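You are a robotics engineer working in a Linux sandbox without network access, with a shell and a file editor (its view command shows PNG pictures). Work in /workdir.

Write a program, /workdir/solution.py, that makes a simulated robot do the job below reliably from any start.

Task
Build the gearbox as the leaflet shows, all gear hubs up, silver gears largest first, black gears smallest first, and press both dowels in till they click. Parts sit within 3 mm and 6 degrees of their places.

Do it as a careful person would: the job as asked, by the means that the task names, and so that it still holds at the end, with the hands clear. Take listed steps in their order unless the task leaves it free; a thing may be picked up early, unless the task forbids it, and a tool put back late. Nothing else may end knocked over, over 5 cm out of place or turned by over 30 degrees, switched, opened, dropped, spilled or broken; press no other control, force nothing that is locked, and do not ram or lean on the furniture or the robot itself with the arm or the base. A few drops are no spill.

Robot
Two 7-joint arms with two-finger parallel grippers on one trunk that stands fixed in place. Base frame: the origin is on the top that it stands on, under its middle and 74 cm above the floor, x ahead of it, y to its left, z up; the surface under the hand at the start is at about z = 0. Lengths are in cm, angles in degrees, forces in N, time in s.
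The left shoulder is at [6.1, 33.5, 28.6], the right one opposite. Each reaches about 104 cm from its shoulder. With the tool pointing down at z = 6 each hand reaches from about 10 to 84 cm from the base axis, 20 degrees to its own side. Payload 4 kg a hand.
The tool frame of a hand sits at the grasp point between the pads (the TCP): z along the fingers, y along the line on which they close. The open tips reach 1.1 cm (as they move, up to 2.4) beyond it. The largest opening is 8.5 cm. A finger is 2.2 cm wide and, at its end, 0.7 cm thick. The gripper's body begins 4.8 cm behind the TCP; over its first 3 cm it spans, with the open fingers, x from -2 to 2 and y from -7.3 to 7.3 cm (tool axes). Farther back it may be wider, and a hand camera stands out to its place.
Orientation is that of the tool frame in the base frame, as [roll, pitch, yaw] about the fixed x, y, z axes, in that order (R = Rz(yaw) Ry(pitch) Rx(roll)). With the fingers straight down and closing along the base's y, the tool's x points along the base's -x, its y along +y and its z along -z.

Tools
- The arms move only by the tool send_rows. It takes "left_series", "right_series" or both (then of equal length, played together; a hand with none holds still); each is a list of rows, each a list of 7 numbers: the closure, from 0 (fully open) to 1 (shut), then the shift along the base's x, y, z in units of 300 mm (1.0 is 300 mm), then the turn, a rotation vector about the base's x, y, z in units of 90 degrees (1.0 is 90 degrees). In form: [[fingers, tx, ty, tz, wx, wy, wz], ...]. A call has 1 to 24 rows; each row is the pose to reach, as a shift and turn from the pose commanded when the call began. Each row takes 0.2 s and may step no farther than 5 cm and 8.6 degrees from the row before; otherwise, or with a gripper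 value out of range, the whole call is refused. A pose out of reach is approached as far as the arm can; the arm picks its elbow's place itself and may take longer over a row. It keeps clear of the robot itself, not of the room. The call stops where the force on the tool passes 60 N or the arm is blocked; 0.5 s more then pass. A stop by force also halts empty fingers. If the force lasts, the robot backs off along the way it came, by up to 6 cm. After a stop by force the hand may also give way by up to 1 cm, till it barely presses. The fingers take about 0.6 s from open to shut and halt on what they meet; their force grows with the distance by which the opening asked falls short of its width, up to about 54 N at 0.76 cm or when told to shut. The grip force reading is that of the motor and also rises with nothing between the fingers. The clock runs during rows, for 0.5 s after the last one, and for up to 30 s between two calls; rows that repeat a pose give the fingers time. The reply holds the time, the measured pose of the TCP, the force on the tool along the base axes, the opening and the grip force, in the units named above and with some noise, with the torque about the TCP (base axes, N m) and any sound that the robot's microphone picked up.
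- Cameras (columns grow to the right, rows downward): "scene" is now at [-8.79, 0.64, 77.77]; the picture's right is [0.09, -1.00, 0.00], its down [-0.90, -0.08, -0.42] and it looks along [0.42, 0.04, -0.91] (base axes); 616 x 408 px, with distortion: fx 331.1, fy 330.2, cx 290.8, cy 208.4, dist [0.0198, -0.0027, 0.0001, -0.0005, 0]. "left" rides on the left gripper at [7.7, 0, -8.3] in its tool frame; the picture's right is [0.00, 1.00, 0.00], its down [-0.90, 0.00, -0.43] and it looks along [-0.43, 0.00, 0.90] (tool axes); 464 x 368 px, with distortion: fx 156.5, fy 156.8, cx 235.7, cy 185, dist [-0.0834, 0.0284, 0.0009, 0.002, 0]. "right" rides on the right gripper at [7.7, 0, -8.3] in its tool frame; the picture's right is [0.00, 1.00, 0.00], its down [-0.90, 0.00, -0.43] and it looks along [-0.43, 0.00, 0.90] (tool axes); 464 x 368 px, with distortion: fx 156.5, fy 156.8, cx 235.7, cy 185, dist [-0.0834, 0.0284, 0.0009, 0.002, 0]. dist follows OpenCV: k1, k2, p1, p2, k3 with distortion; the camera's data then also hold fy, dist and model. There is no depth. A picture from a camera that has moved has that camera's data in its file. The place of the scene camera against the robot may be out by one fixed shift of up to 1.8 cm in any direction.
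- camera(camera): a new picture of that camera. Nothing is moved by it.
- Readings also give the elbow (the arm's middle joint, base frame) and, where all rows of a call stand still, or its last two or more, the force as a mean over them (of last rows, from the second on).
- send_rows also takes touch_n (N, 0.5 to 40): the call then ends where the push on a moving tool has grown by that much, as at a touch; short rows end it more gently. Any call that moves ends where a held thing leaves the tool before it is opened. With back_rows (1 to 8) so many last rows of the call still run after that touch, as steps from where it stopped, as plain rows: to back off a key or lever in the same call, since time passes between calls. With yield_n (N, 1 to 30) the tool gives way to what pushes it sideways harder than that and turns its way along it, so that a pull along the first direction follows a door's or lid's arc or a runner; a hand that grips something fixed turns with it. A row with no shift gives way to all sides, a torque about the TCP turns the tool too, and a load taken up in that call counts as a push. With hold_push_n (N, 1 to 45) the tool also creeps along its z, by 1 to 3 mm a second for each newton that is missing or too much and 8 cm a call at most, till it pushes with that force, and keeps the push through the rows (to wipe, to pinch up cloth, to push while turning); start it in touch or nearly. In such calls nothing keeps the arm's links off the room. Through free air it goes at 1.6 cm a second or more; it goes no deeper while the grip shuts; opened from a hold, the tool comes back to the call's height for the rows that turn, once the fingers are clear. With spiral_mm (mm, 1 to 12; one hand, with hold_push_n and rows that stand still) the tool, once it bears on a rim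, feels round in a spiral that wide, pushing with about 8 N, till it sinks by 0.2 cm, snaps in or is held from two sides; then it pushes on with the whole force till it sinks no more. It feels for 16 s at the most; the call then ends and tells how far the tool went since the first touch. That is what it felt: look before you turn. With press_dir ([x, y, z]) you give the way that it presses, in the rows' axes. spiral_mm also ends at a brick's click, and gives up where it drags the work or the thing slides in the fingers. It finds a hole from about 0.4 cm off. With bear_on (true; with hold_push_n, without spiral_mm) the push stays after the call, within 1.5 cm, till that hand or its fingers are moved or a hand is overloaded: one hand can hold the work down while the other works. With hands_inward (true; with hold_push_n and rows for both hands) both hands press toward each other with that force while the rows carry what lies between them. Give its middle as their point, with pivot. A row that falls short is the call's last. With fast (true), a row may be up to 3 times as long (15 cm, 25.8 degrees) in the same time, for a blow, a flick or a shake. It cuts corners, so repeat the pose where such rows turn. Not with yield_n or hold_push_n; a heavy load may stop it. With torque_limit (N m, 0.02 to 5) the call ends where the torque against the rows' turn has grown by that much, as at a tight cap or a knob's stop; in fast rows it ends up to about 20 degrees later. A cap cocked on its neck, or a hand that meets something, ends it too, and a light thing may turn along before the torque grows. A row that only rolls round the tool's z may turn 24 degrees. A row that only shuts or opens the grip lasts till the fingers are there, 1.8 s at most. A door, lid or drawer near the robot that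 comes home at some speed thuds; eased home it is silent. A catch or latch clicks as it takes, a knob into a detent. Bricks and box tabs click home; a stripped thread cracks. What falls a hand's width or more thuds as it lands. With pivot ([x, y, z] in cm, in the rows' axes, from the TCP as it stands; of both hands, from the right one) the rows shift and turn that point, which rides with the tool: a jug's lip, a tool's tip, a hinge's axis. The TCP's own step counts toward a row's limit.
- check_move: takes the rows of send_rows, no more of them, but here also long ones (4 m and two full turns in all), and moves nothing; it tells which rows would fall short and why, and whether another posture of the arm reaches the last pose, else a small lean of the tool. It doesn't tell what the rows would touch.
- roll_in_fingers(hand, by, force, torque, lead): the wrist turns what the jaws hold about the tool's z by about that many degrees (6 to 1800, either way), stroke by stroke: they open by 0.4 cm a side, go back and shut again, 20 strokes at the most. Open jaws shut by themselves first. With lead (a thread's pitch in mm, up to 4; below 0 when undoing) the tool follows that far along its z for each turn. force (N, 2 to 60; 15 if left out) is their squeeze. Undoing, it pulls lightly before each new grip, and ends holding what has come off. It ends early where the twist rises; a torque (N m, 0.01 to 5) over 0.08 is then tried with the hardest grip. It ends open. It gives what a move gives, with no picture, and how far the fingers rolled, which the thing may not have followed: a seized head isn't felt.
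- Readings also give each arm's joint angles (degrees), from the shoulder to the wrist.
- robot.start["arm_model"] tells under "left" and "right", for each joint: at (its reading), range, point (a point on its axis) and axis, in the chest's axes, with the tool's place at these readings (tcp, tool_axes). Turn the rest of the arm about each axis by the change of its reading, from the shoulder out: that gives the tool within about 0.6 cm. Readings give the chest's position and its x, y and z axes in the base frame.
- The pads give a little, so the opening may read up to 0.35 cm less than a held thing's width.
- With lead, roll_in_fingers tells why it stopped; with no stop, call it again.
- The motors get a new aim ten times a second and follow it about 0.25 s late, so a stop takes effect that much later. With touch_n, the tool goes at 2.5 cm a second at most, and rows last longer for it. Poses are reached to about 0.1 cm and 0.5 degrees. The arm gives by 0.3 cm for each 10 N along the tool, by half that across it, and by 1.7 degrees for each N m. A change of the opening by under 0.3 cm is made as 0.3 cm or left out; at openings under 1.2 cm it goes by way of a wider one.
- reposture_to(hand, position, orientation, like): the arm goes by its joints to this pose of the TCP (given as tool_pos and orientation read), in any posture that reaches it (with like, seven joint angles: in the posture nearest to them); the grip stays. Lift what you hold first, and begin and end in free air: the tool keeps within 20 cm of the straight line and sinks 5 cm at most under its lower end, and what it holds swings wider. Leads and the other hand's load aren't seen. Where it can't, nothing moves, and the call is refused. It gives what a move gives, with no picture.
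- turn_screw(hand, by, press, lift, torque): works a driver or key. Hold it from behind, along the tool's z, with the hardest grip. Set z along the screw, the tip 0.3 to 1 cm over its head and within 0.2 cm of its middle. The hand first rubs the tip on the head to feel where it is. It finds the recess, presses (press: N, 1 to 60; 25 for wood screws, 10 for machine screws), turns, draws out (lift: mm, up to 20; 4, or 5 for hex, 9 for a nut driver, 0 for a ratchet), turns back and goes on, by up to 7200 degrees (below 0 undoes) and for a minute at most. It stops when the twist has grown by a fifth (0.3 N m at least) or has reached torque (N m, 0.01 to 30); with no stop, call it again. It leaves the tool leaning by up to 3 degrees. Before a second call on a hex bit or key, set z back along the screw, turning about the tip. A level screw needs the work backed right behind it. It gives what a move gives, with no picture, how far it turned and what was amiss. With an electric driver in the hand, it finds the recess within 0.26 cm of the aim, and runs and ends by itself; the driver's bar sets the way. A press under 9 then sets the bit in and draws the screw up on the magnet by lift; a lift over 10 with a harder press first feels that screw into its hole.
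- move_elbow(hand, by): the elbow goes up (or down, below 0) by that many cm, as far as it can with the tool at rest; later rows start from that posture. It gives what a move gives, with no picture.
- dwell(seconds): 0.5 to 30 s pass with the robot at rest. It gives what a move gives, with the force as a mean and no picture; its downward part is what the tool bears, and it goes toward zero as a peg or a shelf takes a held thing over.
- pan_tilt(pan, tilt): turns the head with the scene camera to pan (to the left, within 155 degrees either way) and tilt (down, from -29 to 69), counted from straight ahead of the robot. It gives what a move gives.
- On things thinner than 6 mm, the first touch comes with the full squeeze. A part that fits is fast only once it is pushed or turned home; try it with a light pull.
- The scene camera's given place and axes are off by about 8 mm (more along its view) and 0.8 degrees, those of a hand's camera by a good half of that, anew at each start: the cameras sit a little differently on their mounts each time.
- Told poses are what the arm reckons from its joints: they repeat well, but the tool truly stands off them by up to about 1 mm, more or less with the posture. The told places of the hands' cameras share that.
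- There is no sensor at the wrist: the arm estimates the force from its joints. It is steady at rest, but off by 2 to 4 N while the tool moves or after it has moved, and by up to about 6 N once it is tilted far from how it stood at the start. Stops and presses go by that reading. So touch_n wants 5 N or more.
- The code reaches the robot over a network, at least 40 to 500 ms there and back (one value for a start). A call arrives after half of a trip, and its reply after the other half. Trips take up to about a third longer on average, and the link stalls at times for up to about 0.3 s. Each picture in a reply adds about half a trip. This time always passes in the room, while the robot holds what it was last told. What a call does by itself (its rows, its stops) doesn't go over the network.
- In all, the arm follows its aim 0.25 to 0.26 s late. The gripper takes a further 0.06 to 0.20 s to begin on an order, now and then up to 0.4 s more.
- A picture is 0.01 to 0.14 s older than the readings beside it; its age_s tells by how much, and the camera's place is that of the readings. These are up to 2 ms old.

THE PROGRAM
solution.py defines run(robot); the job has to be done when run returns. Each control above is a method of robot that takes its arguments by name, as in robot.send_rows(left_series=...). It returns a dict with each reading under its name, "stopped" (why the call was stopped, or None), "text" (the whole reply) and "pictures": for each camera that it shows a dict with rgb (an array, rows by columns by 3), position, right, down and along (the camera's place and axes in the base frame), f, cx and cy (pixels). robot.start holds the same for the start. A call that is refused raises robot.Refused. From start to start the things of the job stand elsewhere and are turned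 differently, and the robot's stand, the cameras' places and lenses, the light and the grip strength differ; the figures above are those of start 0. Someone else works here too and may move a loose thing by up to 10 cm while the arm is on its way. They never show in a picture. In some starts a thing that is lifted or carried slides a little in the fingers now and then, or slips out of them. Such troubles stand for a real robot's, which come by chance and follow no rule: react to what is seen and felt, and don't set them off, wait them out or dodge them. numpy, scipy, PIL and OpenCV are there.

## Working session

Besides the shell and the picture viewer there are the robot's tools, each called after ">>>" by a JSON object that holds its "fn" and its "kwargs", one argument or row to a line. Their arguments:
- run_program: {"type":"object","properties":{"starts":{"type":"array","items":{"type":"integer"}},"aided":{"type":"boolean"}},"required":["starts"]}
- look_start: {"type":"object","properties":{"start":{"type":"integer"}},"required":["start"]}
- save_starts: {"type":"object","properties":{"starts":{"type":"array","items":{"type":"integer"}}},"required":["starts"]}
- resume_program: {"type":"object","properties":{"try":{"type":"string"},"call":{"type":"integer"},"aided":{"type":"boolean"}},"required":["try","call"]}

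Start 0 reads:
time: 0.0
left_tool_pos: [51.63, 48.26, 28.07]
left_orientation: [180.0, 0.1, 179.9]
left_ft_force: [0.0, 0.0, 0.0]
left_moment: [0.0, 0.0, 0.0]
left_finger_gap: 8.53
left_grasp_force: 0.0
left_joint angles: [14.6, 31.5, 56.1, 81.1, -26.1, 80.9, -138.4]
left_elbow: [27.91, 28.09, 64.2]
right_tool_pos: [37.53, -2.83, 36.95]
right_orientation: [-180.0, 0.0, 179.9]
right_ft_force: [0.0, 0.0, 0.0]
right_moment: [0.0, 0.0, 0.0]
right_finger_gap: 8.53
right_grasp_force: 0.1
right_joint angles: [42.7, 16.9, -1.2, 74.8, 0.3, 88.2, 136.1]
right_elbow: [15.39, -25.11, 68.8]
chest position: [-0.02, 0.01, 28.59]
chest axes: [[1.0, -0.0002, 0.0], [0.0002, 1.0, 0.0], [0.0, 0.0, 1.0]]
head pan, tilt: [5.0, 65.2]
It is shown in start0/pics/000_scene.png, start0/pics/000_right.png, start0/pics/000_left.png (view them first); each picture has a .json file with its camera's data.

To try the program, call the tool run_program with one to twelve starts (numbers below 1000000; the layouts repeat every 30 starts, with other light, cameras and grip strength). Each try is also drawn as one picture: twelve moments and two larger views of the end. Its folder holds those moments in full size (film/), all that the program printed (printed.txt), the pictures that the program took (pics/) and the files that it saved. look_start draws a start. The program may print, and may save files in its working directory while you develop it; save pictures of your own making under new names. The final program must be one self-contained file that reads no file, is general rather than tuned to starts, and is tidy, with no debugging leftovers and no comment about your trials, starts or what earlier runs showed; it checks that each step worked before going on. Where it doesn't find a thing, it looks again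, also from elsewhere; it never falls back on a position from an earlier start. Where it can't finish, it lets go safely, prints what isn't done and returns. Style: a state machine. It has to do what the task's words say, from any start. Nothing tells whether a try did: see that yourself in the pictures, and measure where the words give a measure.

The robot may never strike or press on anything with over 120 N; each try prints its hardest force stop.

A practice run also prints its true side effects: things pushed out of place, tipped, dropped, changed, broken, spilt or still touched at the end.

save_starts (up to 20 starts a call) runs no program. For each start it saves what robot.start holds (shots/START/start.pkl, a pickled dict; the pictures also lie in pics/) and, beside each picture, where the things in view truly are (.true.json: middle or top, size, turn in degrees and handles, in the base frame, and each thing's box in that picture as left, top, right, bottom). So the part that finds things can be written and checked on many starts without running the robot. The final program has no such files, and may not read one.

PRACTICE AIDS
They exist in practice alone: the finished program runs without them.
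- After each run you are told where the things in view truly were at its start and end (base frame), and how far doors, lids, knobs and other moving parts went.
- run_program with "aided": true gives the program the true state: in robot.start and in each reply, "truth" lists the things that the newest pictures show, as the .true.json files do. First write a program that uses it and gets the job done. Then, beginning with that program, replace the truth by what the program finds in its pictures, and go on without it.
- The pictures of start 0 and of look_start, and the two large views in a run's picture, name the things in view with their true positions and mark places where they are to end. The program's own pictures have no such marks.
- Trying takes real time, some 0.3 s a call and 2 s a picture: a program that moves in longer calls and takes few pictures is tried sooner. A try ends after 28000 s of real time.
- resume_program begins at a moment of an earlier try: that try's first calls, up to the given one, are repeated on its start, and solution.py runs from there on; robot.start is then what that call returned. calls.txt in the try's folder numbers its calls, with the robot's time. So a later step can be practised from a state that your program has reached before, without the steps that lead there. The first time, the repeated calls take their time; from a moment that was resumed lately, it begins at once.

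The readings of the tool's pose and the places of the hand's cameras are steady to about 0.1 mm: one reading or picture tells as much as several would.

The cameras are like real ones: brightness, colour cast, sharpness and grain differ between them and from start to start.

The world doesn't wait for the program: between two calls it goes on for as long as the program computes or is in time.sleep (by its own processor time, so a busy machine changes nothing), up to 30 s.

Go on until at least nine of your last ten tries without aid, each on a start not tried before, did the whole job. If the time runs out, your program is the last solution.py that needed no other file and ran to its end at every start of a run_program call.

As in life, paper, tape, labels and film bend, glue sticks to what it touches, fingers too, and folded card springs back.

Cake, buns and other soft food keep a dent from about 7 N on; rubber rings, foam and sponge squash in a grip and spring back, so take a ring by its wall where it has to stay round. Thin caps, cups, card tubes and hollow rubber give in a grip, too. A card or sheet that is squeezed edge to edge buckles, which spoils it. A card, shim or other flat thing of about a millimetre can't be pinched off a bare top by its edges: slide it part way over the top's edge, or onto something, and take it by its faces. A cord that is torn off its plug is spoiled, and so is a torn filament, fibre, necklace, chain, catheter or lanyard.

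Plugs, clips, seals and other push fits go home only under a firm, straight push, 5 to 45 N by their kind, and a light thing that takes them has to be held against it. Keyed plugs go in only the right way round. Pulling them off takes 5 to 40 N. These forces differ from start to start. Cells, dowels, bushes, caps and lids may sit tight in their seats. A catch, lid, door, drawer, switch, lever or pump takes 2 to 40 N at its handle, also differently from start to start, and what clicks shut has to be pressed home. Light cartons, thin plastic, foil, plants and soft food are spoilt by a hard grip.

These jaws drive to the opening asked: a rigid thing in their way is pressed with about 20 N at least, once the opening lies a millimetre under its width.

```bash
cd /workdir; ls -laR . | head -50; cat start0/pics/*.json; nproc; free -g; python3 -c "import cv2, scipy, numpy; print(cv2.__version__, scipy.__version__, numpy.__version__)"; pip list 2>/dev/null
```

```text
.:
total 16
drwxr-xr-x  4 agent agent 4096 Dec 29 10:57 .
drwxr-xr-x 22 root  root  4096 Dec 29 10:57 ..
drwxr-xr-x  2 agent agent 4096 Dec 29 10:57 pics
drwxr-xr-x  3 agent agent 4096 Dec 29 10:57 start0

./pics:
total 8
drwxr-xr-x 2 agent agent 4096 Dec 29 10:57 .
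drwxr-xr-x 4 agent agent 4096 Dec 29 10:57 ..

./start0:
total 12
drwxr-xr-x 3 agent agent 4096 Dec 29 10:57 .
drwxr-xr-x 4 agent agent 4096 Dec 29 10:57 ..
drwxr-xr-x 2 agent agent 4096 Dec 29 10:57 pics

./start0/pics:
total 900
drwxr-xr-x 2 agent agent   4096 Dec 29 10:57 .
drwxr-xr-x 3 agent agent   4096 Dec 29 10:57 ..
-rw-r--r-- 1 agent agent    268 Jan  1  1970 000_left.json
-rw-r--r-- 1 agent agent 216778 Jan  1  1970 000_left.png
-rw-r--r-- 1 agent agent    265 Jan  1  1970 000_right.json
-rw-r--r-- 1 agent agent 269145 Jan  1  1970 000_right.png
-rw-r--r-- 1 agent agent    273 Jan  1  1970 000_scene.json
-rw-r--r-- 1 agent agent 412586 Jan  1  1970 000_scene.png
{"position": [43.93, 48.36, 36.3], "right": [0.0001, 1.0, 0.0005], "down": [0.9029, -0.0003, 0.4298], "along": [0.4298, 0.0004, -0.9029], "f": 156.5, "cx": 235.7, "cy": 185.0, "fy": 156.8, "dist": [-0.0834, 0.0284, 0.0009, 0.002, 0], "model": "radial", "age_s": 0.108}{"position": [29.8, -2.71, 45.24], "right": [-0.0003, 1.0, 0.0], "down": [0.9038, 0.0003, 0.4279], "along": [0.4279, 0.0001, -0.9038], "f": 156.5, "cx": 235.7, "cy": 185.0, "fy": 156.8, "dist": [-0.0834, 0.0284, 0.0009, 0.002, 0], "model": "radial", "age_s": 0.117}{"position": [-8.79, 0.64, 77.77], "right": [0.0875, -0.9962, 0.0], "down": [-0.9042, -0.0794, -0.4197], "along": [0.4181, 0.0367, -0.9077], "f": 331.1, "cx": 290.8, "cy": 208.4, "fy": 330.2, "dist": [0.0198, -0.0027, 0.0001, -0.0005, 0], "model": "radial", "age_s": 0.098}2
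               total        used        free      shared  buff/cache   available
Mem:               3           0           3           0           0           3
Swap:              0           0           0
4.12.0 1.16.1 2.3.5
```

View /workdir/start0/pics/000_scene.png

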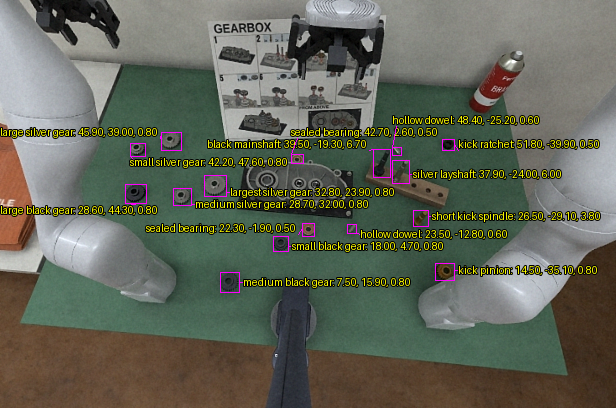

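View /workdir/start0/pics/000_right.png

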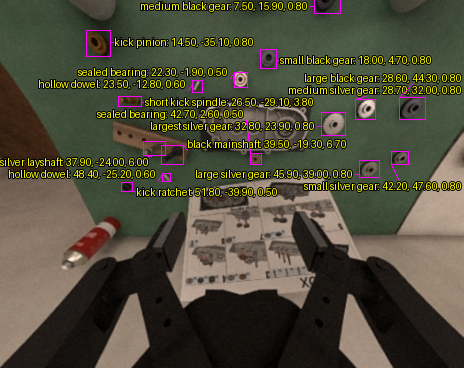

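View /workdir/start0/pics/000_left.png

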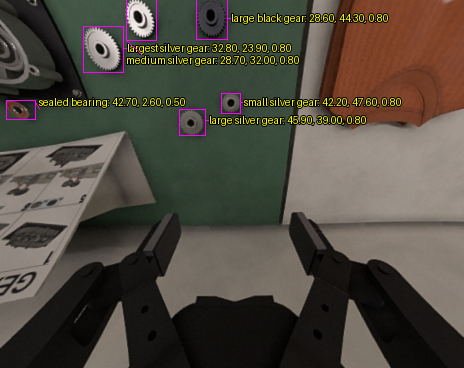

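>>> {"fn": "save_starts", "kwargs": {
  "starts": [0,1,2,3,4,5,6,7,8,9,10,11,12,13,14,15,16,17,18,19]
}}

```text
shots/0: start.pkl, pics/000_scene.true.json, pics/000_right.true.json, pics/000_left.true.json
shots/1: start.pkl, pics/000_scene.true.json, pics/000_right.true.json, pics/000_left.true.json
shots/2: start.pkl, pics/000_scene.true.json, pics/000_right.true.json, pics/000_left.true.json
shots/3: start.pkl, pics/000_scene.true.json, pics/000_right.true.json, pics/000_left.true.json
shots/4: start.pkl, pics/000_scene.true.json, pics/000_right.true.json, pics/000_left.true.json
shots/5: start.pkl, pics/000_scene.true.json, pics/000_right.true.json, pics/000_left.true.json
shots/6: start.pkl, pics/000_scene.true.json, pics/000_right.true.json, pics/000_left.true.json
shots/7: start.pkl, pics/000_scene.true.json, pics/000_right.true.json, pics/000_left.true.json
shots/8: start.pkl, pics/000_scene.true.json, pics/000_right.true.json, pics/000_left.true.json
shots/9: start.pkl, pics/000_scene.true.json, pics/000_right.true.json, pics/000_left.true.json
shots/10: start.pkl, pics/000_scene.true.json, pics/000_right.true.json, pics/000_left.true.json
shots/11: start.pkl, pics/000_scene.true.json, pics/000_right.true.json, pics/000_left.true.json
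shots/12: start.pkl, pics/000_scene.true.json, pics/000_right.true.json, pics/000_left.true.json
shots/13: start.pkl, pics/000_scene.true.json, pics/000_right.true.json, pics/000_left.true.json
shots/14: start.pkl, pics/000_scene.true.json, pics/000_right.true.json, pics/000_left.true.json
shots/15: start.pkl, pics/000_scene.true.json, pics/000_right.true.json, pics/000_left.true.json
shots/16: start.pkl, pics/000_scene.true.json, pics/000_right.true.json, pics/000_left.true.json
shots/17: start.pkl, pics/000_scene.true.json, pics/000_right.true.json, pics/000_left.true.json
shots/18: start.pkl, pics/000_scene.true.json, pics/000_right.true.json, pics/000_left.true.json
shots/19: start.pkl, pics/000_scene.true.json, pics/000_right.true.json, pics/000_left.true.json
```

>>> {"fn": "look_start", "kwargs": {
  "start": 1
}}

```text
time: 0.0
left_tool_pos: [40.89, 20.96, 29.08]
left_orientation: [180.0, 0.0, -180.0]
left_ft_force: [0.0, 0.0, 0.0]
left_moment: [0.0, 0.0, 0.0]
left_finger_gap: 8.53
left_grasp_force: 0.1
left_joint angles: [-35.0, 30.2, -82.2, 97.2, 30.4, 79.9, 128.0]
left_elbow: [22.31, 45.71, 65.3]
right_tool_pos: [42.9, -16.65, 27.68]
right_orientation: [-179.9, 0.1, 179.9]
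right_ft_force: [0.0, 0.0, 0.0]
right_moment: [0.0, 0.0, 0.0]
right_finger_gap: 8.53
right_grasp_force: 0.1
right_joint angles: [-5.6, 19.2, -39.9, 93.9, 13.0, 71.5, 143.1]
right_elbow: [19.3, -34.99, 68.52]
chest position: [-0.0, -0.01, 28.57]
chest axes: [[1.0, -0.0002, 0.0], [0.0002, 1.0, 0.0], [0.0, 0.0, 1.0]]
head pan, tilt: [1.5, 61.2]
pictures: runs/002_start1/pics/000_scene.png, runs/002_start1/pics/000_right.png, runs/002_start1/pics/000_left.png
```

>>> {"fn": "save_starts", "kwargs": {
  "starts": [20,21,22,23,24,25,26,27,28,29]
}}

```text
shots/20: start.pkl, pics/000_scene.true.json, pics/000_right.true.json, pics/000_left.true.json
shots/21: start.pkl, pics/000_scene.true.json, pics/000_right.true.json, pics/000_left.true.json
shots/22: start.pkl, pics/000_scene.true.json, pics/000_right.true.json, pics/000_left.true.json
shots/23: start.pkl, pics/000_scene.true.json, pics/000_right.true.json, pics/000_left.true.json
shots/24: start.pkl, pics/000_scene.true.json, pics/000_right.true.json, pics/000_left.true.json
shots/25: start.pkl, pics/000_scene.true.json, pics/000_right.true.json, pics/000_left.true.json
shots/26: start.pkl, pics/000_scene.true.json, pics/000_right.true.json, pics/000_left.true.json
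shots/27: start.pkl, pics/000_scene.true.json, pics/000_right.true.json, pics/000_left.true.json
shots/28: start.pkl, pics/000_scene.true.json, pics/000_right.true.json, pics/000_left.true.json
shots/29: start.pkl, pics/000_scene.true.json, pics/000_right.true.json, pics/000_left.true.json
```

```bash
cd /workdir; ls -R shots/0; python3 -c "
import json
d=json.load(open('shots/0/pics/000_scene.true.json'))
print(type(d))
if isinstance(d,dict):
  for k,v in d.items():
    if isinstance(v,list):
      print(k)
      for x in v: print('  ',x)
    else: print(k,v)
else:
  for x in d: print(x)
import pickle
s=pickle.load(open('shots/0/start.pkl','rb'))
for k,v in s.items():
  if k!='pictures': print(k,':',v)
for k,v in s['pictures'].items(): print(k,{a:b for a,b in v.items() if a!='rgb'})
"
```

```text
shots/0:
pics
start.pkl

shots/0/pics:
000_left.json
000_left.png
000_left.true.json
000_right.json
000_right.png
000_right.true.json
000_scene.json
000_scene.png
000_scene.true.json
<class 'dict'>
time_s 0.0
things
   {'name': 'black mainshaft', 'centre': [39.5, -19.3, 6.7], 'size': [2.6, 2.6, 11.9], 'yaw': -108.0, 'tilt': 0, 'foot_top_z': [0.7, 12.6], 'box': [373, 149, 390, 177]}
   {'name': 'silver layshaft', 'centre': [37.9, -24.0, 6.0], 'size': [2.1, 2.1, 10.5], 'yaw': -108.0, 'tilt': 0, 'foot_top_z': [0.7, 11.2], 'box': [392, 160, 409, 183]}
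   {'name': 'short kick spindle', 'centre': [26.5, -29.1, 3.8], 'size': [2.1, 2.1, 7.5], 'yaw': 76.0, 'tilt': 0, 'foot_top_z': [0.0, 7.5], 'box': [413, 210, 428, 226]}
   {'name': 'largest silver gear', 'centre': [32.8, 23.9, 0.8], 'size': [5.6, 5.6, 1.6], 'yaw': 77.0, 'tilt': 0, 'foot_top_z': [0.0, 1.6], 'box': [204, 175, 226, 196]}
   {'name': 'large silver gear', 'centre': [45.9, 39.0, 0.8], 'size': [4.9, 4.9, 1.6], 'yaw': 89.0, 'tilt': 0, 'foot_top_z': [0.0, 1.6], 'box': [161, 132, 181, 150]}
   {'name': 'medium silver gear', 'centre': [28.7, 32.0, 0.8], 'size': [4.2, 4.2, 1.6], 'yaw': 136.0, 'tilt': 0, 'foot_top_z': [0.0, 1.6], 'box': [173, 188, 191, 205]}
   {'name': 'small silver gear', 'centre': [42.2, 47.6, 0.8], 'size': [3.5, 3.5, 1.6], 'yaw': 39.0, 'tilt': 0, 'foot_top_z': [0.0, 1.6], 'box': [130, 143, 145, 156]}
   {'name': 'small black gear', 'centre': [18.0, 4.7, 0.8], 'size': [3.3, 3.3, 1.6], 'yaw': -166.0, 'tilt': 0, 'foot_top_z': [0.0, 1.6], 'box': [273, 236, 288, 251]}
   {'name': 'medium black gear', 'centre': [7.5, 15.9, 0.8], 'size': [4.0, 4.0, 1.6], 'yaw': 87.0, 'tilt': 0, 'foot_top_z': [0.0, 1.6], 'box': [220, 272, 239, 292]}
   {'name': 'large black gear', 'centre': [28.6, 44.3, 0.8], 'size': [4.7, 4.7, 1.6], 'yaw': 79.0, 'tilt': 0, 'foot_top_z': [0.0, 1.6], 'box': [125, 184, 146, 203]}
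   {'name': 'kick pinion', 'centre': [14.5, -35.1, 0.8], 'size': [3.7, 3.7, 1.6], 'yaw': -96.0, 'tilt': 0, 'foot_top_z': [0.0, 1.6], 'box': [435, 263, 454, 280]}
   {'name': 'kick ratchet', 'centre': [51.8, -39.9, 0.5], 'size': [2.8, 2.8, 1.0], 'yaw': -113.0, 'tilt': 0, 'foot_top_z': [0.0, 1.0], 'box': [442, 139, 454, 150]}
   {'name': 'sealed bearing', 'centre': [22.3, -1.9, 0.5], 'size': [3.2, 3.2, 1.0], 'yaw': -7.0, 'tilt': 0, 'foot_top_z': [0.0, 1.0], 'box': [302, 223, 314, 236]}
   {'name': 'sealed bearing', 'centre': [42.7, 2.6, 0.5], 'size': [3.2, 3.2, 1.0], 'yaw': -165.0, 'tilt': 0, 'foot_top_z': [0.0, 1.0], 'box': [291, 154, 303, 163]}
   {'name': 'hollow dowel', 'centre': [23.5, -12.8, 0.6], 'size': [1.2, 1.2, 2.4], 'yaw': 56.0, 'tilt': 90, 'foot_top_z': [0.0, 1.2], 'box': [347, 224, 356, 233]}
   {'name': 'hollow dowel', 'centre': [48.4, -25.2, 0.6], 'size': [1.2, 1.2, 2.4], 'yaw': 124.0, 'tilt': 90, 'foot_top_z': [0.0, 1.2], 'box': [392, 147, 401, 155]}
stopped : None
text : time: 0.0
left_tool_pos: [51.63, 48.26, 28.07]
left_orientation: [180.0, 0.1, 179.9]
left_ft_force: [0.0, 0.0, 0.0]
left_moment: [0.0, 0.0, 0.0]
left_finger_gap: 8.53
left_grasp_force: 0.0
left_joint angles: [14.6, 31.5, 56.1, 81.1, -26.1, 80.9, -138.4]
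left_elbow: [27.91, 28.09, 64.2]
right_tool_pos: [37.53, -2.83, 36.95]
right_orientation: [-180.0, 0.0, 179.9]
right_ft_force: [0.0, 0.0, 0.0]
right_moment: [0.0, 0.0, 0.0]
right_finger_gap: 8.53
right_grasp_force: 0.1
right_joint angles: [42.7, 16.9, -1.2, 74.8, 0.3, 88.2, 136.1]
right_elbow: [15.39, -25.11, 68.8]
chest position: [-0.02, 0.01, 28.59]
chest axes: [[1.0, -0.0002, 0.0], [0.0002, 1.0, 0.0], [0.0, 0.0, 1.0]]
head pan, tilt: [5.0, 65.2]
time : 0.0
left_tool_pos : [51.63, 48.26, 28.07]
left_orientation : [180.0, 0.1, 179.9]
left_ft_force : [0.0, 0.0, 0.0]
left_moment : [0.0, 0.0, 0.0]
left_finger_gap : 8.53
left_grasp_force : 0.0
left_joint angles : [14.6, 31.5, 56.1, 81.1, -26.1, 80.9, -138.4]
left_elbow : [27.91, 28.09, 64.2]
right_tool_pos : [37.53, -2.83, 36.95]
right_orientation : [-180.0, 0.0, 179.9]
right_ft_force : [0.0, 0.0, 0.0]
right_moment : [0.0, 0.0, 0.0]
right_finger_gap : 8.53
right_grasp_force : 0.1
right_joint angles : [42.7, 16.9, -1.2, 74.8, 0.3, 88.2, 136.1]
right_elbow : [15.39, -25.11, 68.8]
chest position : [-0.02, 0.01, 28.59]
chest axes : [[1.0, -0.0002, 0.0], [0.0002, 1.0, 0.0], [0.0, 0.0, 1.0]]
head pan, tilt : [5.0, 65.2]
arm_model : {'left': {'at': [14.6, 31.53, 56.11, 81.06, -26.1, 80.94, -138.41], 'range': [[-175.0, 175.0], [-126.0, 126.0], [-175.0, 175.0], [2.0, 145.0], [-175.0, 175.0], [-117.0, 117.0], [-175.0, 175.0]], 'point': [[6.0, 33.0, -12.83], [6.14, 33.52, 0.0], [16.94, 31.36, 17.94], [27.93, 28.14, 35.59], [43.7, 41.32, 32.07], [51.54, 48.25, 30.43], [51.59, 48.25, 13.68]], 'axis': [[0.0, 0.0, -1.0], [0.252, 0.9677, 0.0], [0.506, -0.1318, 0.8524], [-0.5442, 0.7179, 0.434], [0.7397, 0.6547, -0.1555], [-0.6629, 0.7487, -0.0006], [0.0018, 0.0008, -1.0]], 'slides': [False, False, False, False, False, False, False], 'tcp':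 [51.61, 48.26, -0.52], 'tool_axes': [[-1.0, 0.0013, -0.0018], [0.0013, 1.0, 0.0008], [0.0018, 0.0008, -1.0]]}, 'right': {'at': [42.72, 16.94, -1.23, 74.82, 0.34, 88.25, 136.05], 'range': [[-175.0, 175.0], [-126.0, 126.0], [-175.0, 175.0], [2.0, 145.0], [-175.0, 175.0], [-117.0, 117.0], [-175.0, 175.0]], 'point': [[6.0, -33.0, -12.83], [6.36, -33.39, 0.0], [11.3, -29.71, 20.13], [15.36, -25.09, 40.26], [29.93, -10.18, 39.62], [37.55, -2.83, 39.3], [37.53, -2.81, 22.55]], 'axis': [[0.0, 0.0, 1.0], [-0.6784, 0.7347, 0.0], [-0.2141, -0.1976, -0.9566], [-0.6933, 0.7206, 0.0063], [-0.7202, -0.6931, 0.0306], [-0.6934, 0.7205, 0.0004], [0.0003, -0.0003, 1.0]], 'slides': [False, False, False, False, False, False, False], 'tcp': [37.52, -2.81, 8.35], 'tool_axes': [[-1.0, 0.0008, 0.0003], [0.0008, 1.0, 0.0003], [-0.0003, 0.0003, -1.0]]}}
scene {'position': array([-8.79,  0.64, 77.77]), 'right': array([ 0.0875, -0.9962,  0.    ]), 'down': array([-0.9042, -0.0794, -0.4197]), 'along': array([ 0.4181,  0.0367, -0.9077]), 'f': 331.1, 'cx': 290.8, 'cy': 208.4, 'fy': 330.2, 'dist': array([ 0.0198, -0.0027,  0.0001, -0.0005,  0.    ]), 'model': 'radial', 'age_s': 0.098}
right {'position': array([29.8 , -2.71, 45.24]), 'right': array([-3.e-04,  1.e+00,  0.e+00]), 'down': array([9.038e-01, 3.000e-04, 4.279e-01]), 'along': array([ 4.279e-01,  1.000e-04, -9.038e-01]), 'f': 156.5, 'cx': 235.7, 'cy': 185.0, 'fy': 156.8, 'dist': array([-0.0834,  0.0284,  0.0009,  0.002 ,  0.    ]), 'model': 'radial', 'age_s': 0.117}
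left {'position': array([43.93, 48.36, 36.3 ]), 'right': array([1.e-04, 1.e+00, 5.e-04]), 'down': array([ 9.029e-01, -3.000e-04,  4.298e-01]), 'along': array([ 4.298e-01,  4.000e-04, -9.029e-01]), 'f': 156.5, 'cx': 235.7, 'cy': 185.0, 'fy': 156.8, 'dist': array([-0.0834,  0.0284,  0.0009,  0.002 ,  0.    ]), 'model': 'radial', 'age_s': 0.108}
```

View /workdir/runs/002_start1/pics/000_scene.png

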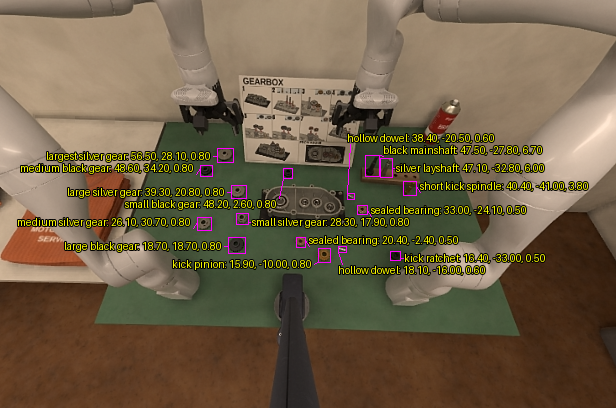

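```bash
cd /workdir; mkdir -p v; python3 -c "
import cv2,numpy as np
im=cv2.imread('shots/0/pics/000_scene.png')
cv2.imwrite('v/a.png',cv2.resize(im[0:310,100:540],None,fx=3.5,fy=3.5,interpolation=cv2.INTER_CUBIC))
ims=[cv2.imread(f'shots/{i}/pics/000_scene.png') for i in range(2,11)]
cv2.imwrite('v/b.png',np.vstack([np.hstack(ims[i*3:i*3+3]) for i in range(3)]))
"
```

```text
(no output)
```

View /workdir/v/a.png

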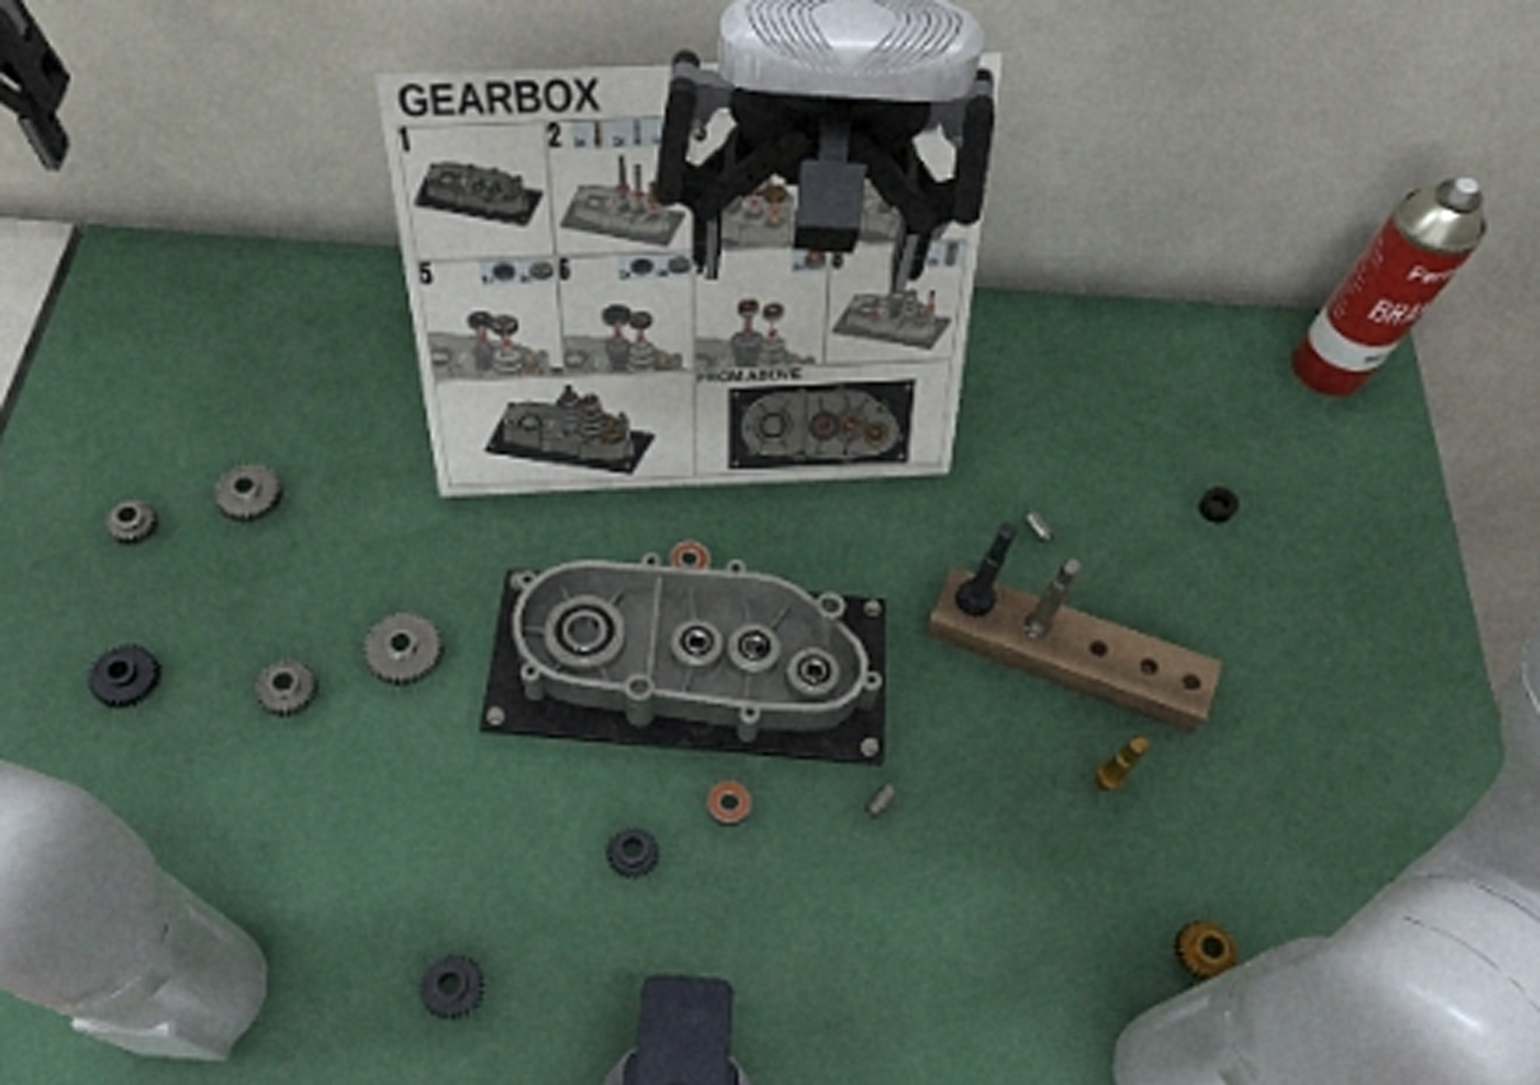

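View /workdir/v/b.png

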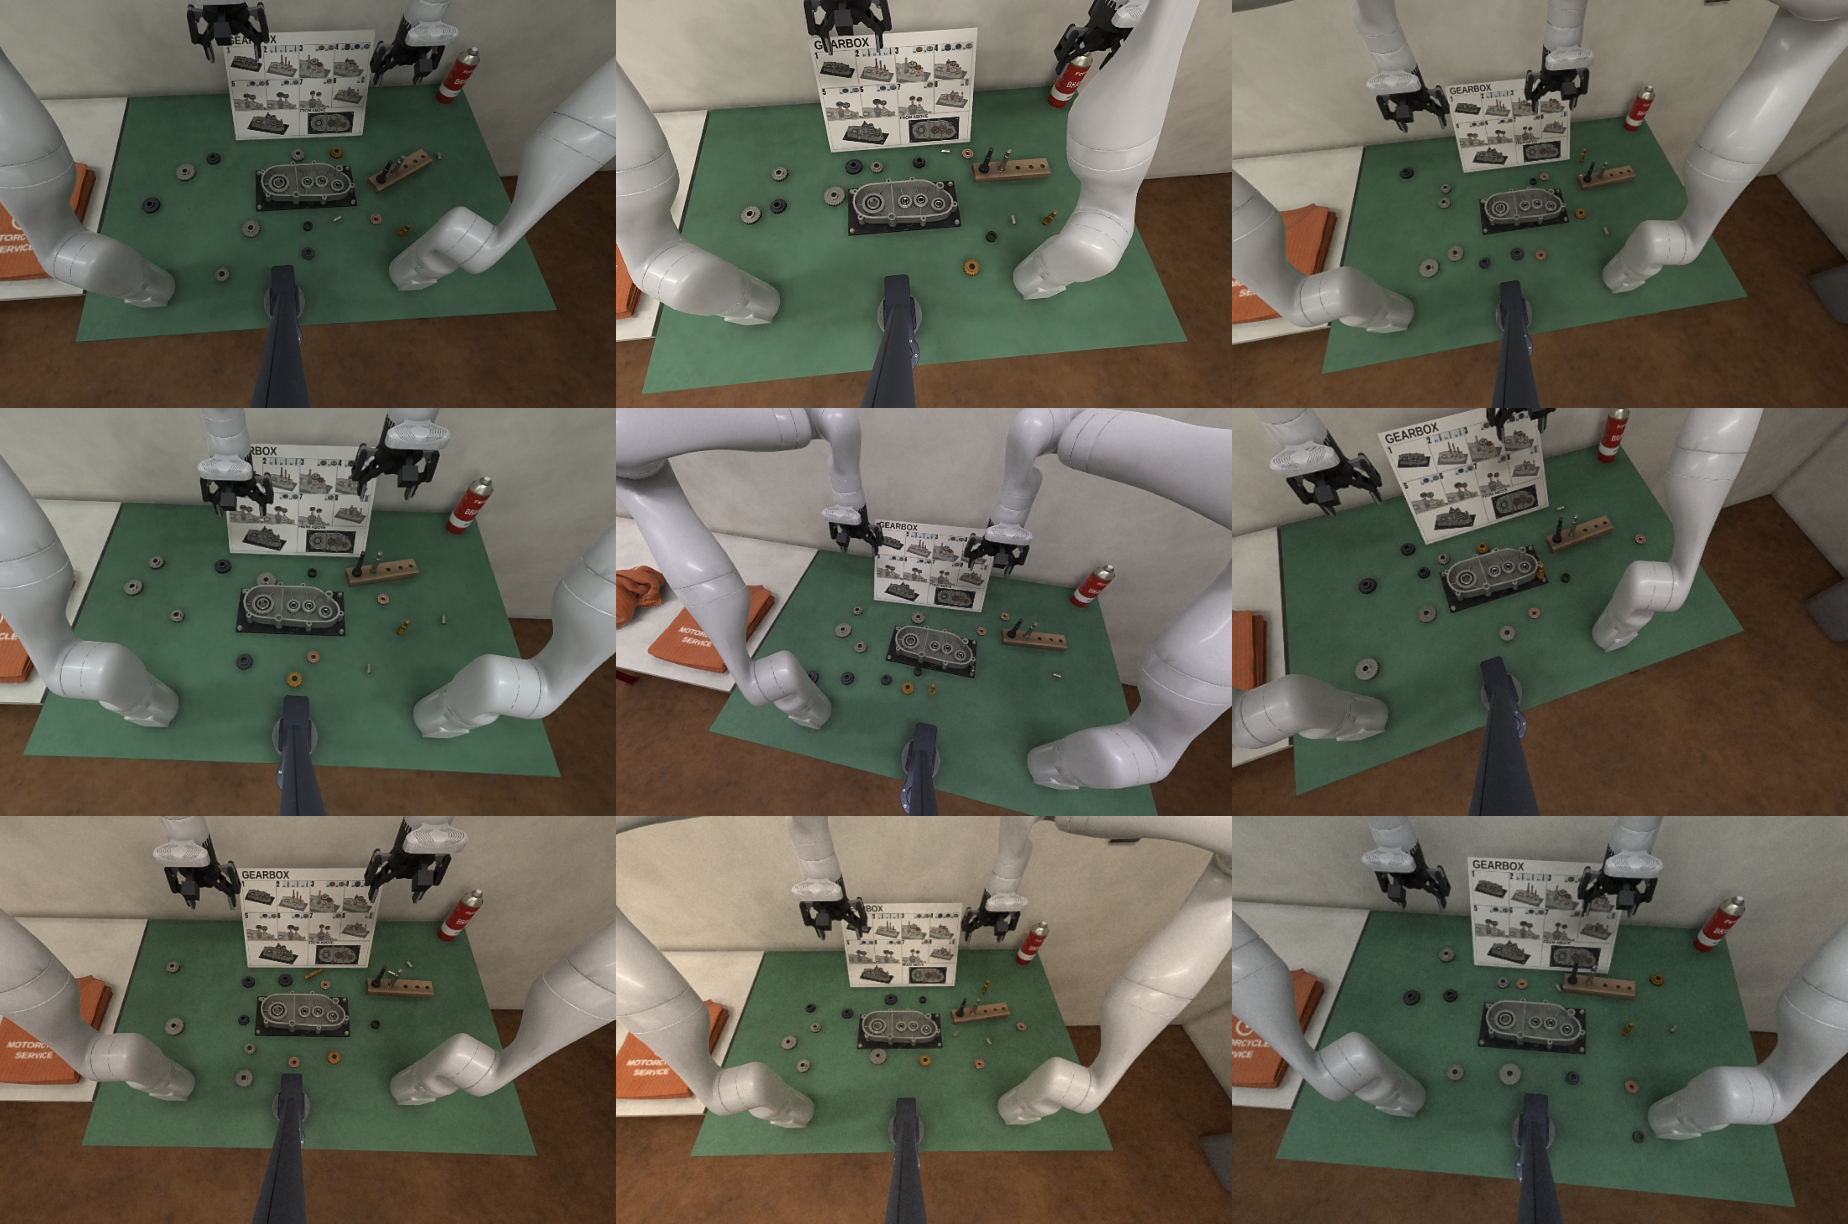

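```bash
cd /workdir; cat > tab.py <<'E'
import json,pickle,collections
def things(s):
    out=[]
    for c in ['scene','left','right']:
        d=json.load(open(f'shots/{s}/pics/000_{c}.true.json'))
        for t in d['things']:
            if not any(o['name']==t['name'] and o['centre']==t['centre'] for o in out): out.append(t)
    return out
if __name__=='__main__':
    by=collections.defaultdict(list)
    for s in range(30):
        T=things(s)
        print(s,len(T),end=' | ')
        for t in T: by[t['name']].append((s,t))
    print()
    for n,l in by.items():
        print(n, set(tuple(t['size']) for s,t in l), set(k for s,t in l for k in t))
        print('   ',' '.join(f"{s}:({t['centre'][0]:.0f},{t['centre'][1]:.0f}{'' if t['tilt']==0 else ',T%d'%t['tilt']})" for s,t in l))
E
python3 tab.py
```

```text
0 16 | 1 16 | 2 16 | 3 16 | 4 16 | 5 16 | 6 16 | 7 16 | 8 16 | 9 16 | 10 16 | 11 16 | 12 16 | 13 16 | 14 16 | 15 16 | 16 16 | 17 16 | 18 16 | 19 16 | 20 16 | 21 16 | 22 16 | 23 16 | 24 16 | 25 16 | 26 16 | 27 16 | 28 16 | 29 16 | 
black mainshaft {(2.6, 2.6, 11.9)} {'size', 'name', 'box', 'yaw', 'foot_top_z', 'centre', 'tilt'}
    0:(40,-19) 1:(48,-28) 2:(33,-31) 3:(37,-26) 4:(41,-33) 5:(46,-17) 6:(44,-24) 7:(38,-30) 8:(39,-27) 9:(39,-20) 10:(44,-9) 11:(43,-17) 12:(40,-16) 13:(38,-25) 14:(38,-25) 15:(48,-27) 16:(44,-20) 17:(44,-22) 18:(41,-10) 19:(42,-21) 20:(45,-24) 21:(45,-33) 22:(41,-19) 23:(31,-14) 24:(45,-15) 25:(43,-25) 26:(43,-21) 27:(42,-23) 28:(44,-32) 29:(40,-19)
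silver layshaft {(2.1, 2.1, 10.5)} {'size', 'name', 'box', 'yaw', 'foot_top_z', 'centre', 'tilt'}
    0:(38,-24) 1:(47,-33) 2:(36,-35) 3:(37,-31) 4:(42,-38) 5:(47,-22) 6:(44,-29) 7:(39,-35) 8:(39,-32) 9:(39,-25) 10:(43,-14) 11:(42,-22) 12:(41,-21) 13:(38,-30) 14:(38,-30) 15:(47,-32) 16:(44,-25) 17:(44,-27) 18:(41,-15) 19:(41,-26) 20:(45,-29) 21:(45,-38) 22:(40,-24) 23:(34,-18) 24:(45,-20) 25:(42,-30) 26:(44,-26) 27:(42,-28) 28:(43,-37) 29:(40,-24)
short kick spindle {(2.1, 2.1, 7.5)} {'size', 'name', 'box', 'yaw', 'foot_top_z', 'centre', 'tilt'}
    0:(26,-29) 1:(40,-41) 2:(17,-34) 3:(20,-40) 4:(52,-34) 5:(28,-28) 6:(19,-0) 7:(28,-21) 8:(44,-7,T95) 9:(50,-31) 10:(28,-24) 11:(30,-24) 12:(10,-19) 13:(18,-34) 14:(42,-15) 15:(38,-37) 16:(22,-16) 17:(38,-17) 18:(17,-3,T95) 19:(61,-31) 20:(20,-24) 21:(26,-25) 22:(33,-25) 23:(22,-27) 24:(29,-23) 25:(28,-29) 26:(38,-10) 27:(48,-20) 28:(18,-37) 29:(25,-27)
largest silver gear {(5.6, 5.6, 1.6)} {'size', 'name', 'box', 'yaw', 'foot_top_z', 'centre', 'tilt'}
    0:(33,24) 1:(56,28) 2:(41,29) 3:(34,16) 4:(18,24) 5:(43,10) 6:(34,35) 7:(18,32) 8:(24,38) 9:(24,10) 10:(14,7) 11:(12,11) 12:(28,31) 13:(22,33) 14:(22,19) 15:(48,15) 16:(26,35) 17:(24,36) 18:(32,23) 19:(18,26) 20:(35,28) 21:(43,33) 22:(29,31) 23:(12,9) 24:(13,4) 25:(16,36) 26:(54,38) 27:(18,-10) 28:(59,19) 29:(20,12)
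large silver gear {(4.9, 4.9, 1.6)} {'size', 'name', 'box', 'yaw', 'foot_top_z', 'centre', 'tilt'}
    0:(46,39) 1:(39,21) 2:(21,8) 3:(30,38) 4:(21,16) 5:(40,48) 6:(46,9) 7:(28,13) 8:(8,14) 9:(29,41) 10:(52,31) 11:(25,45) 12:(42,9) 13:(0,10) 14:(16,42) 15:(19,-5) 16:(36,39) 17:(36,32) 18:(45,43) 19:(17,13) 20:(52,43) 21:(18,24) 22:(34,23) 23:(38,40) 24:(46,22) 25:(34,28) 26:(46,14) 27:(46,13) 28:(15,-4) 29:(8,15)
medium silver gear {(4.2, 4.2, 1.6)} {'size', 'name', 'box', 'yaw', 'foot_top_z', 'centre', 'tilt'}
    0:(29,32) 1:(26,31) 2:(46,-7) 3:(42,32) 4:(41,19) 5:(49,44) 6:(29,27) 7:(15,-6) 8:(47,42) 9:(20,34) 10:(13,22) 11:(45,21) 12:(11,18) 13:(42,-1) 14:(51,30) 15:(22,30) 16:(16,-0) 17:(49,14) 18:(42,12) 19:(38,42) 20:(43,32) 21:(48,18) 22:(18,36) 23:(42,7) 24:(22,23) 25:(53,45) 26:(44,27) 27:(38,26) 28:(36,12) 29:(44,33)
small silver gear {(3.5, 3.5, 1.6)} {'size', 'name', 'box', 'yaw', 'foot_top_z', 'centre', 'tilt'}
    0:(42,48) 1:(28,18) 2:(8,16) 3:(42,4) 4:(47,19) 5:(31,34) 6:(44,33) 7:(45,5) 8:(17,13) 9:(35,33) 10:(43,12) 11:(32,40) 12:(43,16) 13:(8,9) 14:(43,11) 15:(48,1) 16:(21,8) 17:(32,24) 18:(18,22) 19:(19,4) 20:(56,29) 21:(13,-8) 22:(40,44) 23:(18,55) 24:(20,6) 25:(15,24) 26:(22,1) 27:(31,25) 28:(44,22) 29:(49,43)
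small black gear {(3.3, 3.3, 1.6)} {'size', 'name', 'box', 'yaw', 'foot_top_z', 'centre', 'tilt'}
    0:(18,5) 1:(48,3) 2:(13,-7) 3:(43,-9) 4:(17,7) 5:(15,42) 6:(20,15) 7:(42,11) 8:(27,16) 9:(44,36) 10:(14,-10) 11:(50,42) 12:(40,1) 13:(28,21) 14:(44,-8) 15:(30,42) 16:(48,15) 17:(20,9) 18:(18,30) 19:(36,36) 20:(27,48) 21:(47,-4) 22:(44,-7) 23:(49,43) 24:(49,34) 25:(20,30) 26:(10,2) 27:(48,4) 28:(46,8) 29:(32,22)
medium black gear {(4.0, 4.0, 1.6)} {'size', 'name', 'box', 'yaw', 'foot_top_z', 'centre', 'tilt'}
    0:(8,16) 1:(49,34) 2:(46,20) 3:(32,31) 4:(18,-4) 5:(18,14) 6:(18,27) 7:(52,14) 8:(41,15) 9:(41,22) 10:(37,28) 11:(15,23) 12:(40,50) 13:(15,31) 14:(40,20) 15:(21,16) 16:(15,16) 17:(39,42) 18:(35,45) 19:(46,13) 20:(8,24) 21:(57,21) 22:(45,18) 23:(21,29) 24:(31,35) 25:(34,35) 26:(34,39) 27:(17,14) 28:(29,15) 29:(36,41)
large black gear {(4.7, 4.7, 1.6)} {'size', 'name', 'box', 'yaw', 'foot_top_z', 'centre', 'tilt'}
    0:(29,44) 1:(19,19) 2:(30,38) 3:(43,10) 4:(57,34) 5:(48,23) 6:(15,39) 7:(43,28) 8:(42,3) 9:(47,6) 10:(35,39) 11:(45,33) 12:(52,35) 13:(40,25) 14:(23,30) 15:(39,22) 16:(40,25) 17:(48,23) 18:(44,31) 19:(30,25) 20:(46,9) 21:(34,14) 22:(42,30) 23:(27,40) 24:(45,45) 25:(48,32) 26:(22,33) 27:(62,33) 28:(18,29) 29:(25,40)
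kick pinion {(3.7, 3.7, 1.6)} {'size', 'name', 'box', 'yaw', 'foot_top_z', 'centre', 'tilt'}
    0:(14,-35) 1:(16,-10) 2:(46,-19) 3:(10,-19) 4:(29,-28) 5:(14,0) 6:(19,8) 7:(44,-8) 8:(15,-12) 9:(22,-7) 10:(47,-35) 11:(25,-27) 12:(17,2) 13:(17,-26) 14:(28,-41) 15:(16,-36) 16:(47,-8) 17:(29,-26) 18:(20,-27) 19:(13,-16) 20:(46,-8) 21:(28,-31) 22:(46,5) 23:(20,-17) 24:(48,-39) 25:(27,-16) 26:(26,-31) 27:(57,-30) 28:(25,-28) 29:(18,-11)
kick ratchet {(2.8, 2.8, 1.0)} {'size', 'name', 'box', 'yaw', 'foot_top_z', 'centre', 'tilt'}
    0:(52,-40) 1:(16,-33) 2:(21,-8) 3:(18,-25) 4:(45,-14) 5:(47,-4) 6:(25,5) 7:(26,-28) 8:(26,-26) 9:(47,-7) 10:(1,-26) 11:(25,-16) 12:(28,-15) 13:(33,-32) 14:(27,-29) 15:(36,-44) 16:(30,-43) 17:(62,-28) 18:(16,2) 19:(48,-34) 20:(28,-19) 21:(46,-20) 22:(23,-30) 23:(44,-4) 24:(17,-7) 25:(40,-18) 26:(45,-2) 27:(23,-32) 28:(28,-43) 29:(56,-20)
sealed bearing {(3.2, 3.2, 1.0)} {'size', 'name', 'box', 'yaw', 'foot_top_z', 'centre', 'tilt'}
    0:(22,-2) 0:(43,3) 1:(20,-2) 1:(33,-24) 2:(22,-28) 3:(40,-54) 3:(44,-24) 4:(47,-18) 4:(16,-11) 5:(38,-24) 5:(20,-4) 6:(45,-14) 6:(53,-23) 7:(18,-15) 7:(31,-56) 8:(13,-1) 8:(40,-11) 9:(34,-42) 9:(20,-25) 10:(43,6) 10:(13,-25) 11:(47,-4) 11:(10,-10) 12:(29,-24) 12:(20,-39) 13:(16,-16) 13:(13,-3) 14:(8,-4) 14:(57,-42) 15:(25,-28) 15:(46,-20) 16:(35,-24) 16:(35,-18) 17:(46,-7) 17:(52,-31) 18:(16,14) 18:(39,-49) 19:(24,-20) 19:(21,-10) 20:(17,-30) 20:(39,-18) 21:(14,-23) 21:(21,-4) 22:(52,-41) 22:(40,-47) 23:(35,-37) 23:(21,-34) 24:(46,-6) 24:(32,-33) 25:(47,1) 25:(14,-20) 26:(20,-9) 26:(10,-10) 27:(48,-4) 27:(42,-51) 28:(17,-19) 28:(47,-5) 29:(28,-18) 29:(31,-25)
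hollow dowel {(1.2, 1.2, 2.4)} {'size', 'name', 'box', 'yaw', 'foot_top_z', 'centre', 'tilt'}
    0:(24,-13,T90) 0:(48,-25,T90) 1:(18,-16,T90) 1:(38,-20,T90) 2:(23,-16,T90) 2:(42,-52,T90) 3:(46,-17,T90) 3:(22,-32,T90) 4:(45,-33,T90) 4:(21,-34,T90) 5:(17,-18,T90) 5:(32,-40,T90) 6:(29,-12,T110) 6:(33,-39,T90) 7:(42,-11,T90) 7:(51,-37,T90) 8:(49,-41,T90) 8:(45,-34,T90) 9:(29,-30,T90) 9:(32,-18,T90) 10:(31,-38,T90) 10:(42,-5,T90) 11:(26,-11,T90) 11:(49,-17,T90) 12:(15,-28,T90) 12:(20,-31,T90) 13:(43,-27,T90) 13:(38,-22,T90) 14:(49,-32,T90) 14:(32,-33,T90) 15:(24,-28,T90) 15:(25,-37,T90) 16:(40,-23,T90) 16:(24,-25,T90) 17:(18,-13,T90) 17:(36,-22,T90) 18:(14,-14,T90) 18:(50,-25,T90) 19:(32,-24,T90) 19:(32,-29,T90) 20:(39,-39,T90) 20:(30,-40,T90) 21:(51,-43,T90) 21:(39,-34,T90) 22:(48,-1,T90) 22:(52,-13,T90) 23:(30,-6,T90) 23:(14,-27,T90) 24:(26,-32,T90) 24:(25,-38,T90) 25:(13,-20,T90) 25:(51,-31,T90) 26:(24,-7,T90) 26:(47,-43,T90) 27:(26,-16,T90) 27:(28,-34,T90) 28:(33,-22,T90) 28:(51,-18,T90) 29:(35,-12,T90) 29:(41,-42,T90)
drilled wooden block {(21.0, 5.2, 2.6)} {'size', 'name', 'box', 'yaw', 'foot_top_z', 'centre', 'tilt'}
    2:(37,-38)
```

```bash
cd /workdir; cat > lib0.py <<'E'
import numpy as np, pickle, cv2
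from scipy.spatial.transform import Rotation as Rot
def rpy(o): return Rot.from_euler('xyz',o,degrees=True).as_matrix()
def down(yaw=0,lean=0):
    return Rot.from_euler('z',yaw,degrees=True).as_matrix()@Rot.from_euler('y',-lean,degrees=True).as_matrix()@np.diag([-1.,1,-1])
class A:
    def __init__(s,robot):
        s.r=robot; s.last=robot.start; s.g={'left':0,'right':0}; s.n=0
    def pose(s,h): return np.array(s.last[h+'_tool_pos']),rpy(s.last[h+'_orientation'])
    def go(s,h,p,R=None,g=None,step=4.5,**kw):
        if g is not None: s.g[h]=g
        while True:
            p0,R0=s.pose(h)
            R1=R0 if R is None else R
            d=np.array(p)-p0; w=Rot.from_matrix(R1@R0.T).as_rotvec(degrees=True)
            n=int(max(1,np.ceil(np.linalg.norm(d)/step),np.ceil(np.linalg.norm(w)/8)))
            rows=[[s.g[h],*(d*k/n/30),*(w*k/n/90)] for k in range(1,min(n,24)+1)]
            s.last=s.r.send_rows(**{h+'_series':[[float(x) for x in r] for r in rows]},**kw)
            if n<=24 or s.last['stopped']: break
        print('go',h,np.round(p,2),'->',s.last[h+'_tool_pos'],s.last[h+'_orientation'],s.last['stopped'],s.last[h+'_ft_force'],s.last[h+'_finger_gap'],list(s.last.get('pictures',{})),s.last['time'])
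        return s.last
    def snap(s,c,name):
        r=s.r.camera(camera=c)
        pickle.dump(r,open(name+'.pkl','wb'))
        return r
E
cat lib0.py > solution.py; cat >> solution.py <<'E'
def run(robot):
    a=A(robot)
    r=a.go('right',[42,2,30],down(0,30))
    print(r['text']); print(r.keys())
    r=a.snap('right','l0'); print(r['text']); print(r.keys())
    k=1
    for z in (28,22,17):
        for y in (-6,2,10):
            a.go('right',[50-(28-z)*0.35,y,z],down(0,40)); a.snap('right',f'l{k}'); k+=1
    a.go('right',[36,1,16],down(0,0)); a.snap('right','c0')
    a.go('right',[36,-5,8],down(0,0)); a.snap('right','c1')
    a.go('right',[36,5,8],down(0,0)); a.snap('right','c2')
    a.snap('scene','s0')
E
```

```text
(no output)
```

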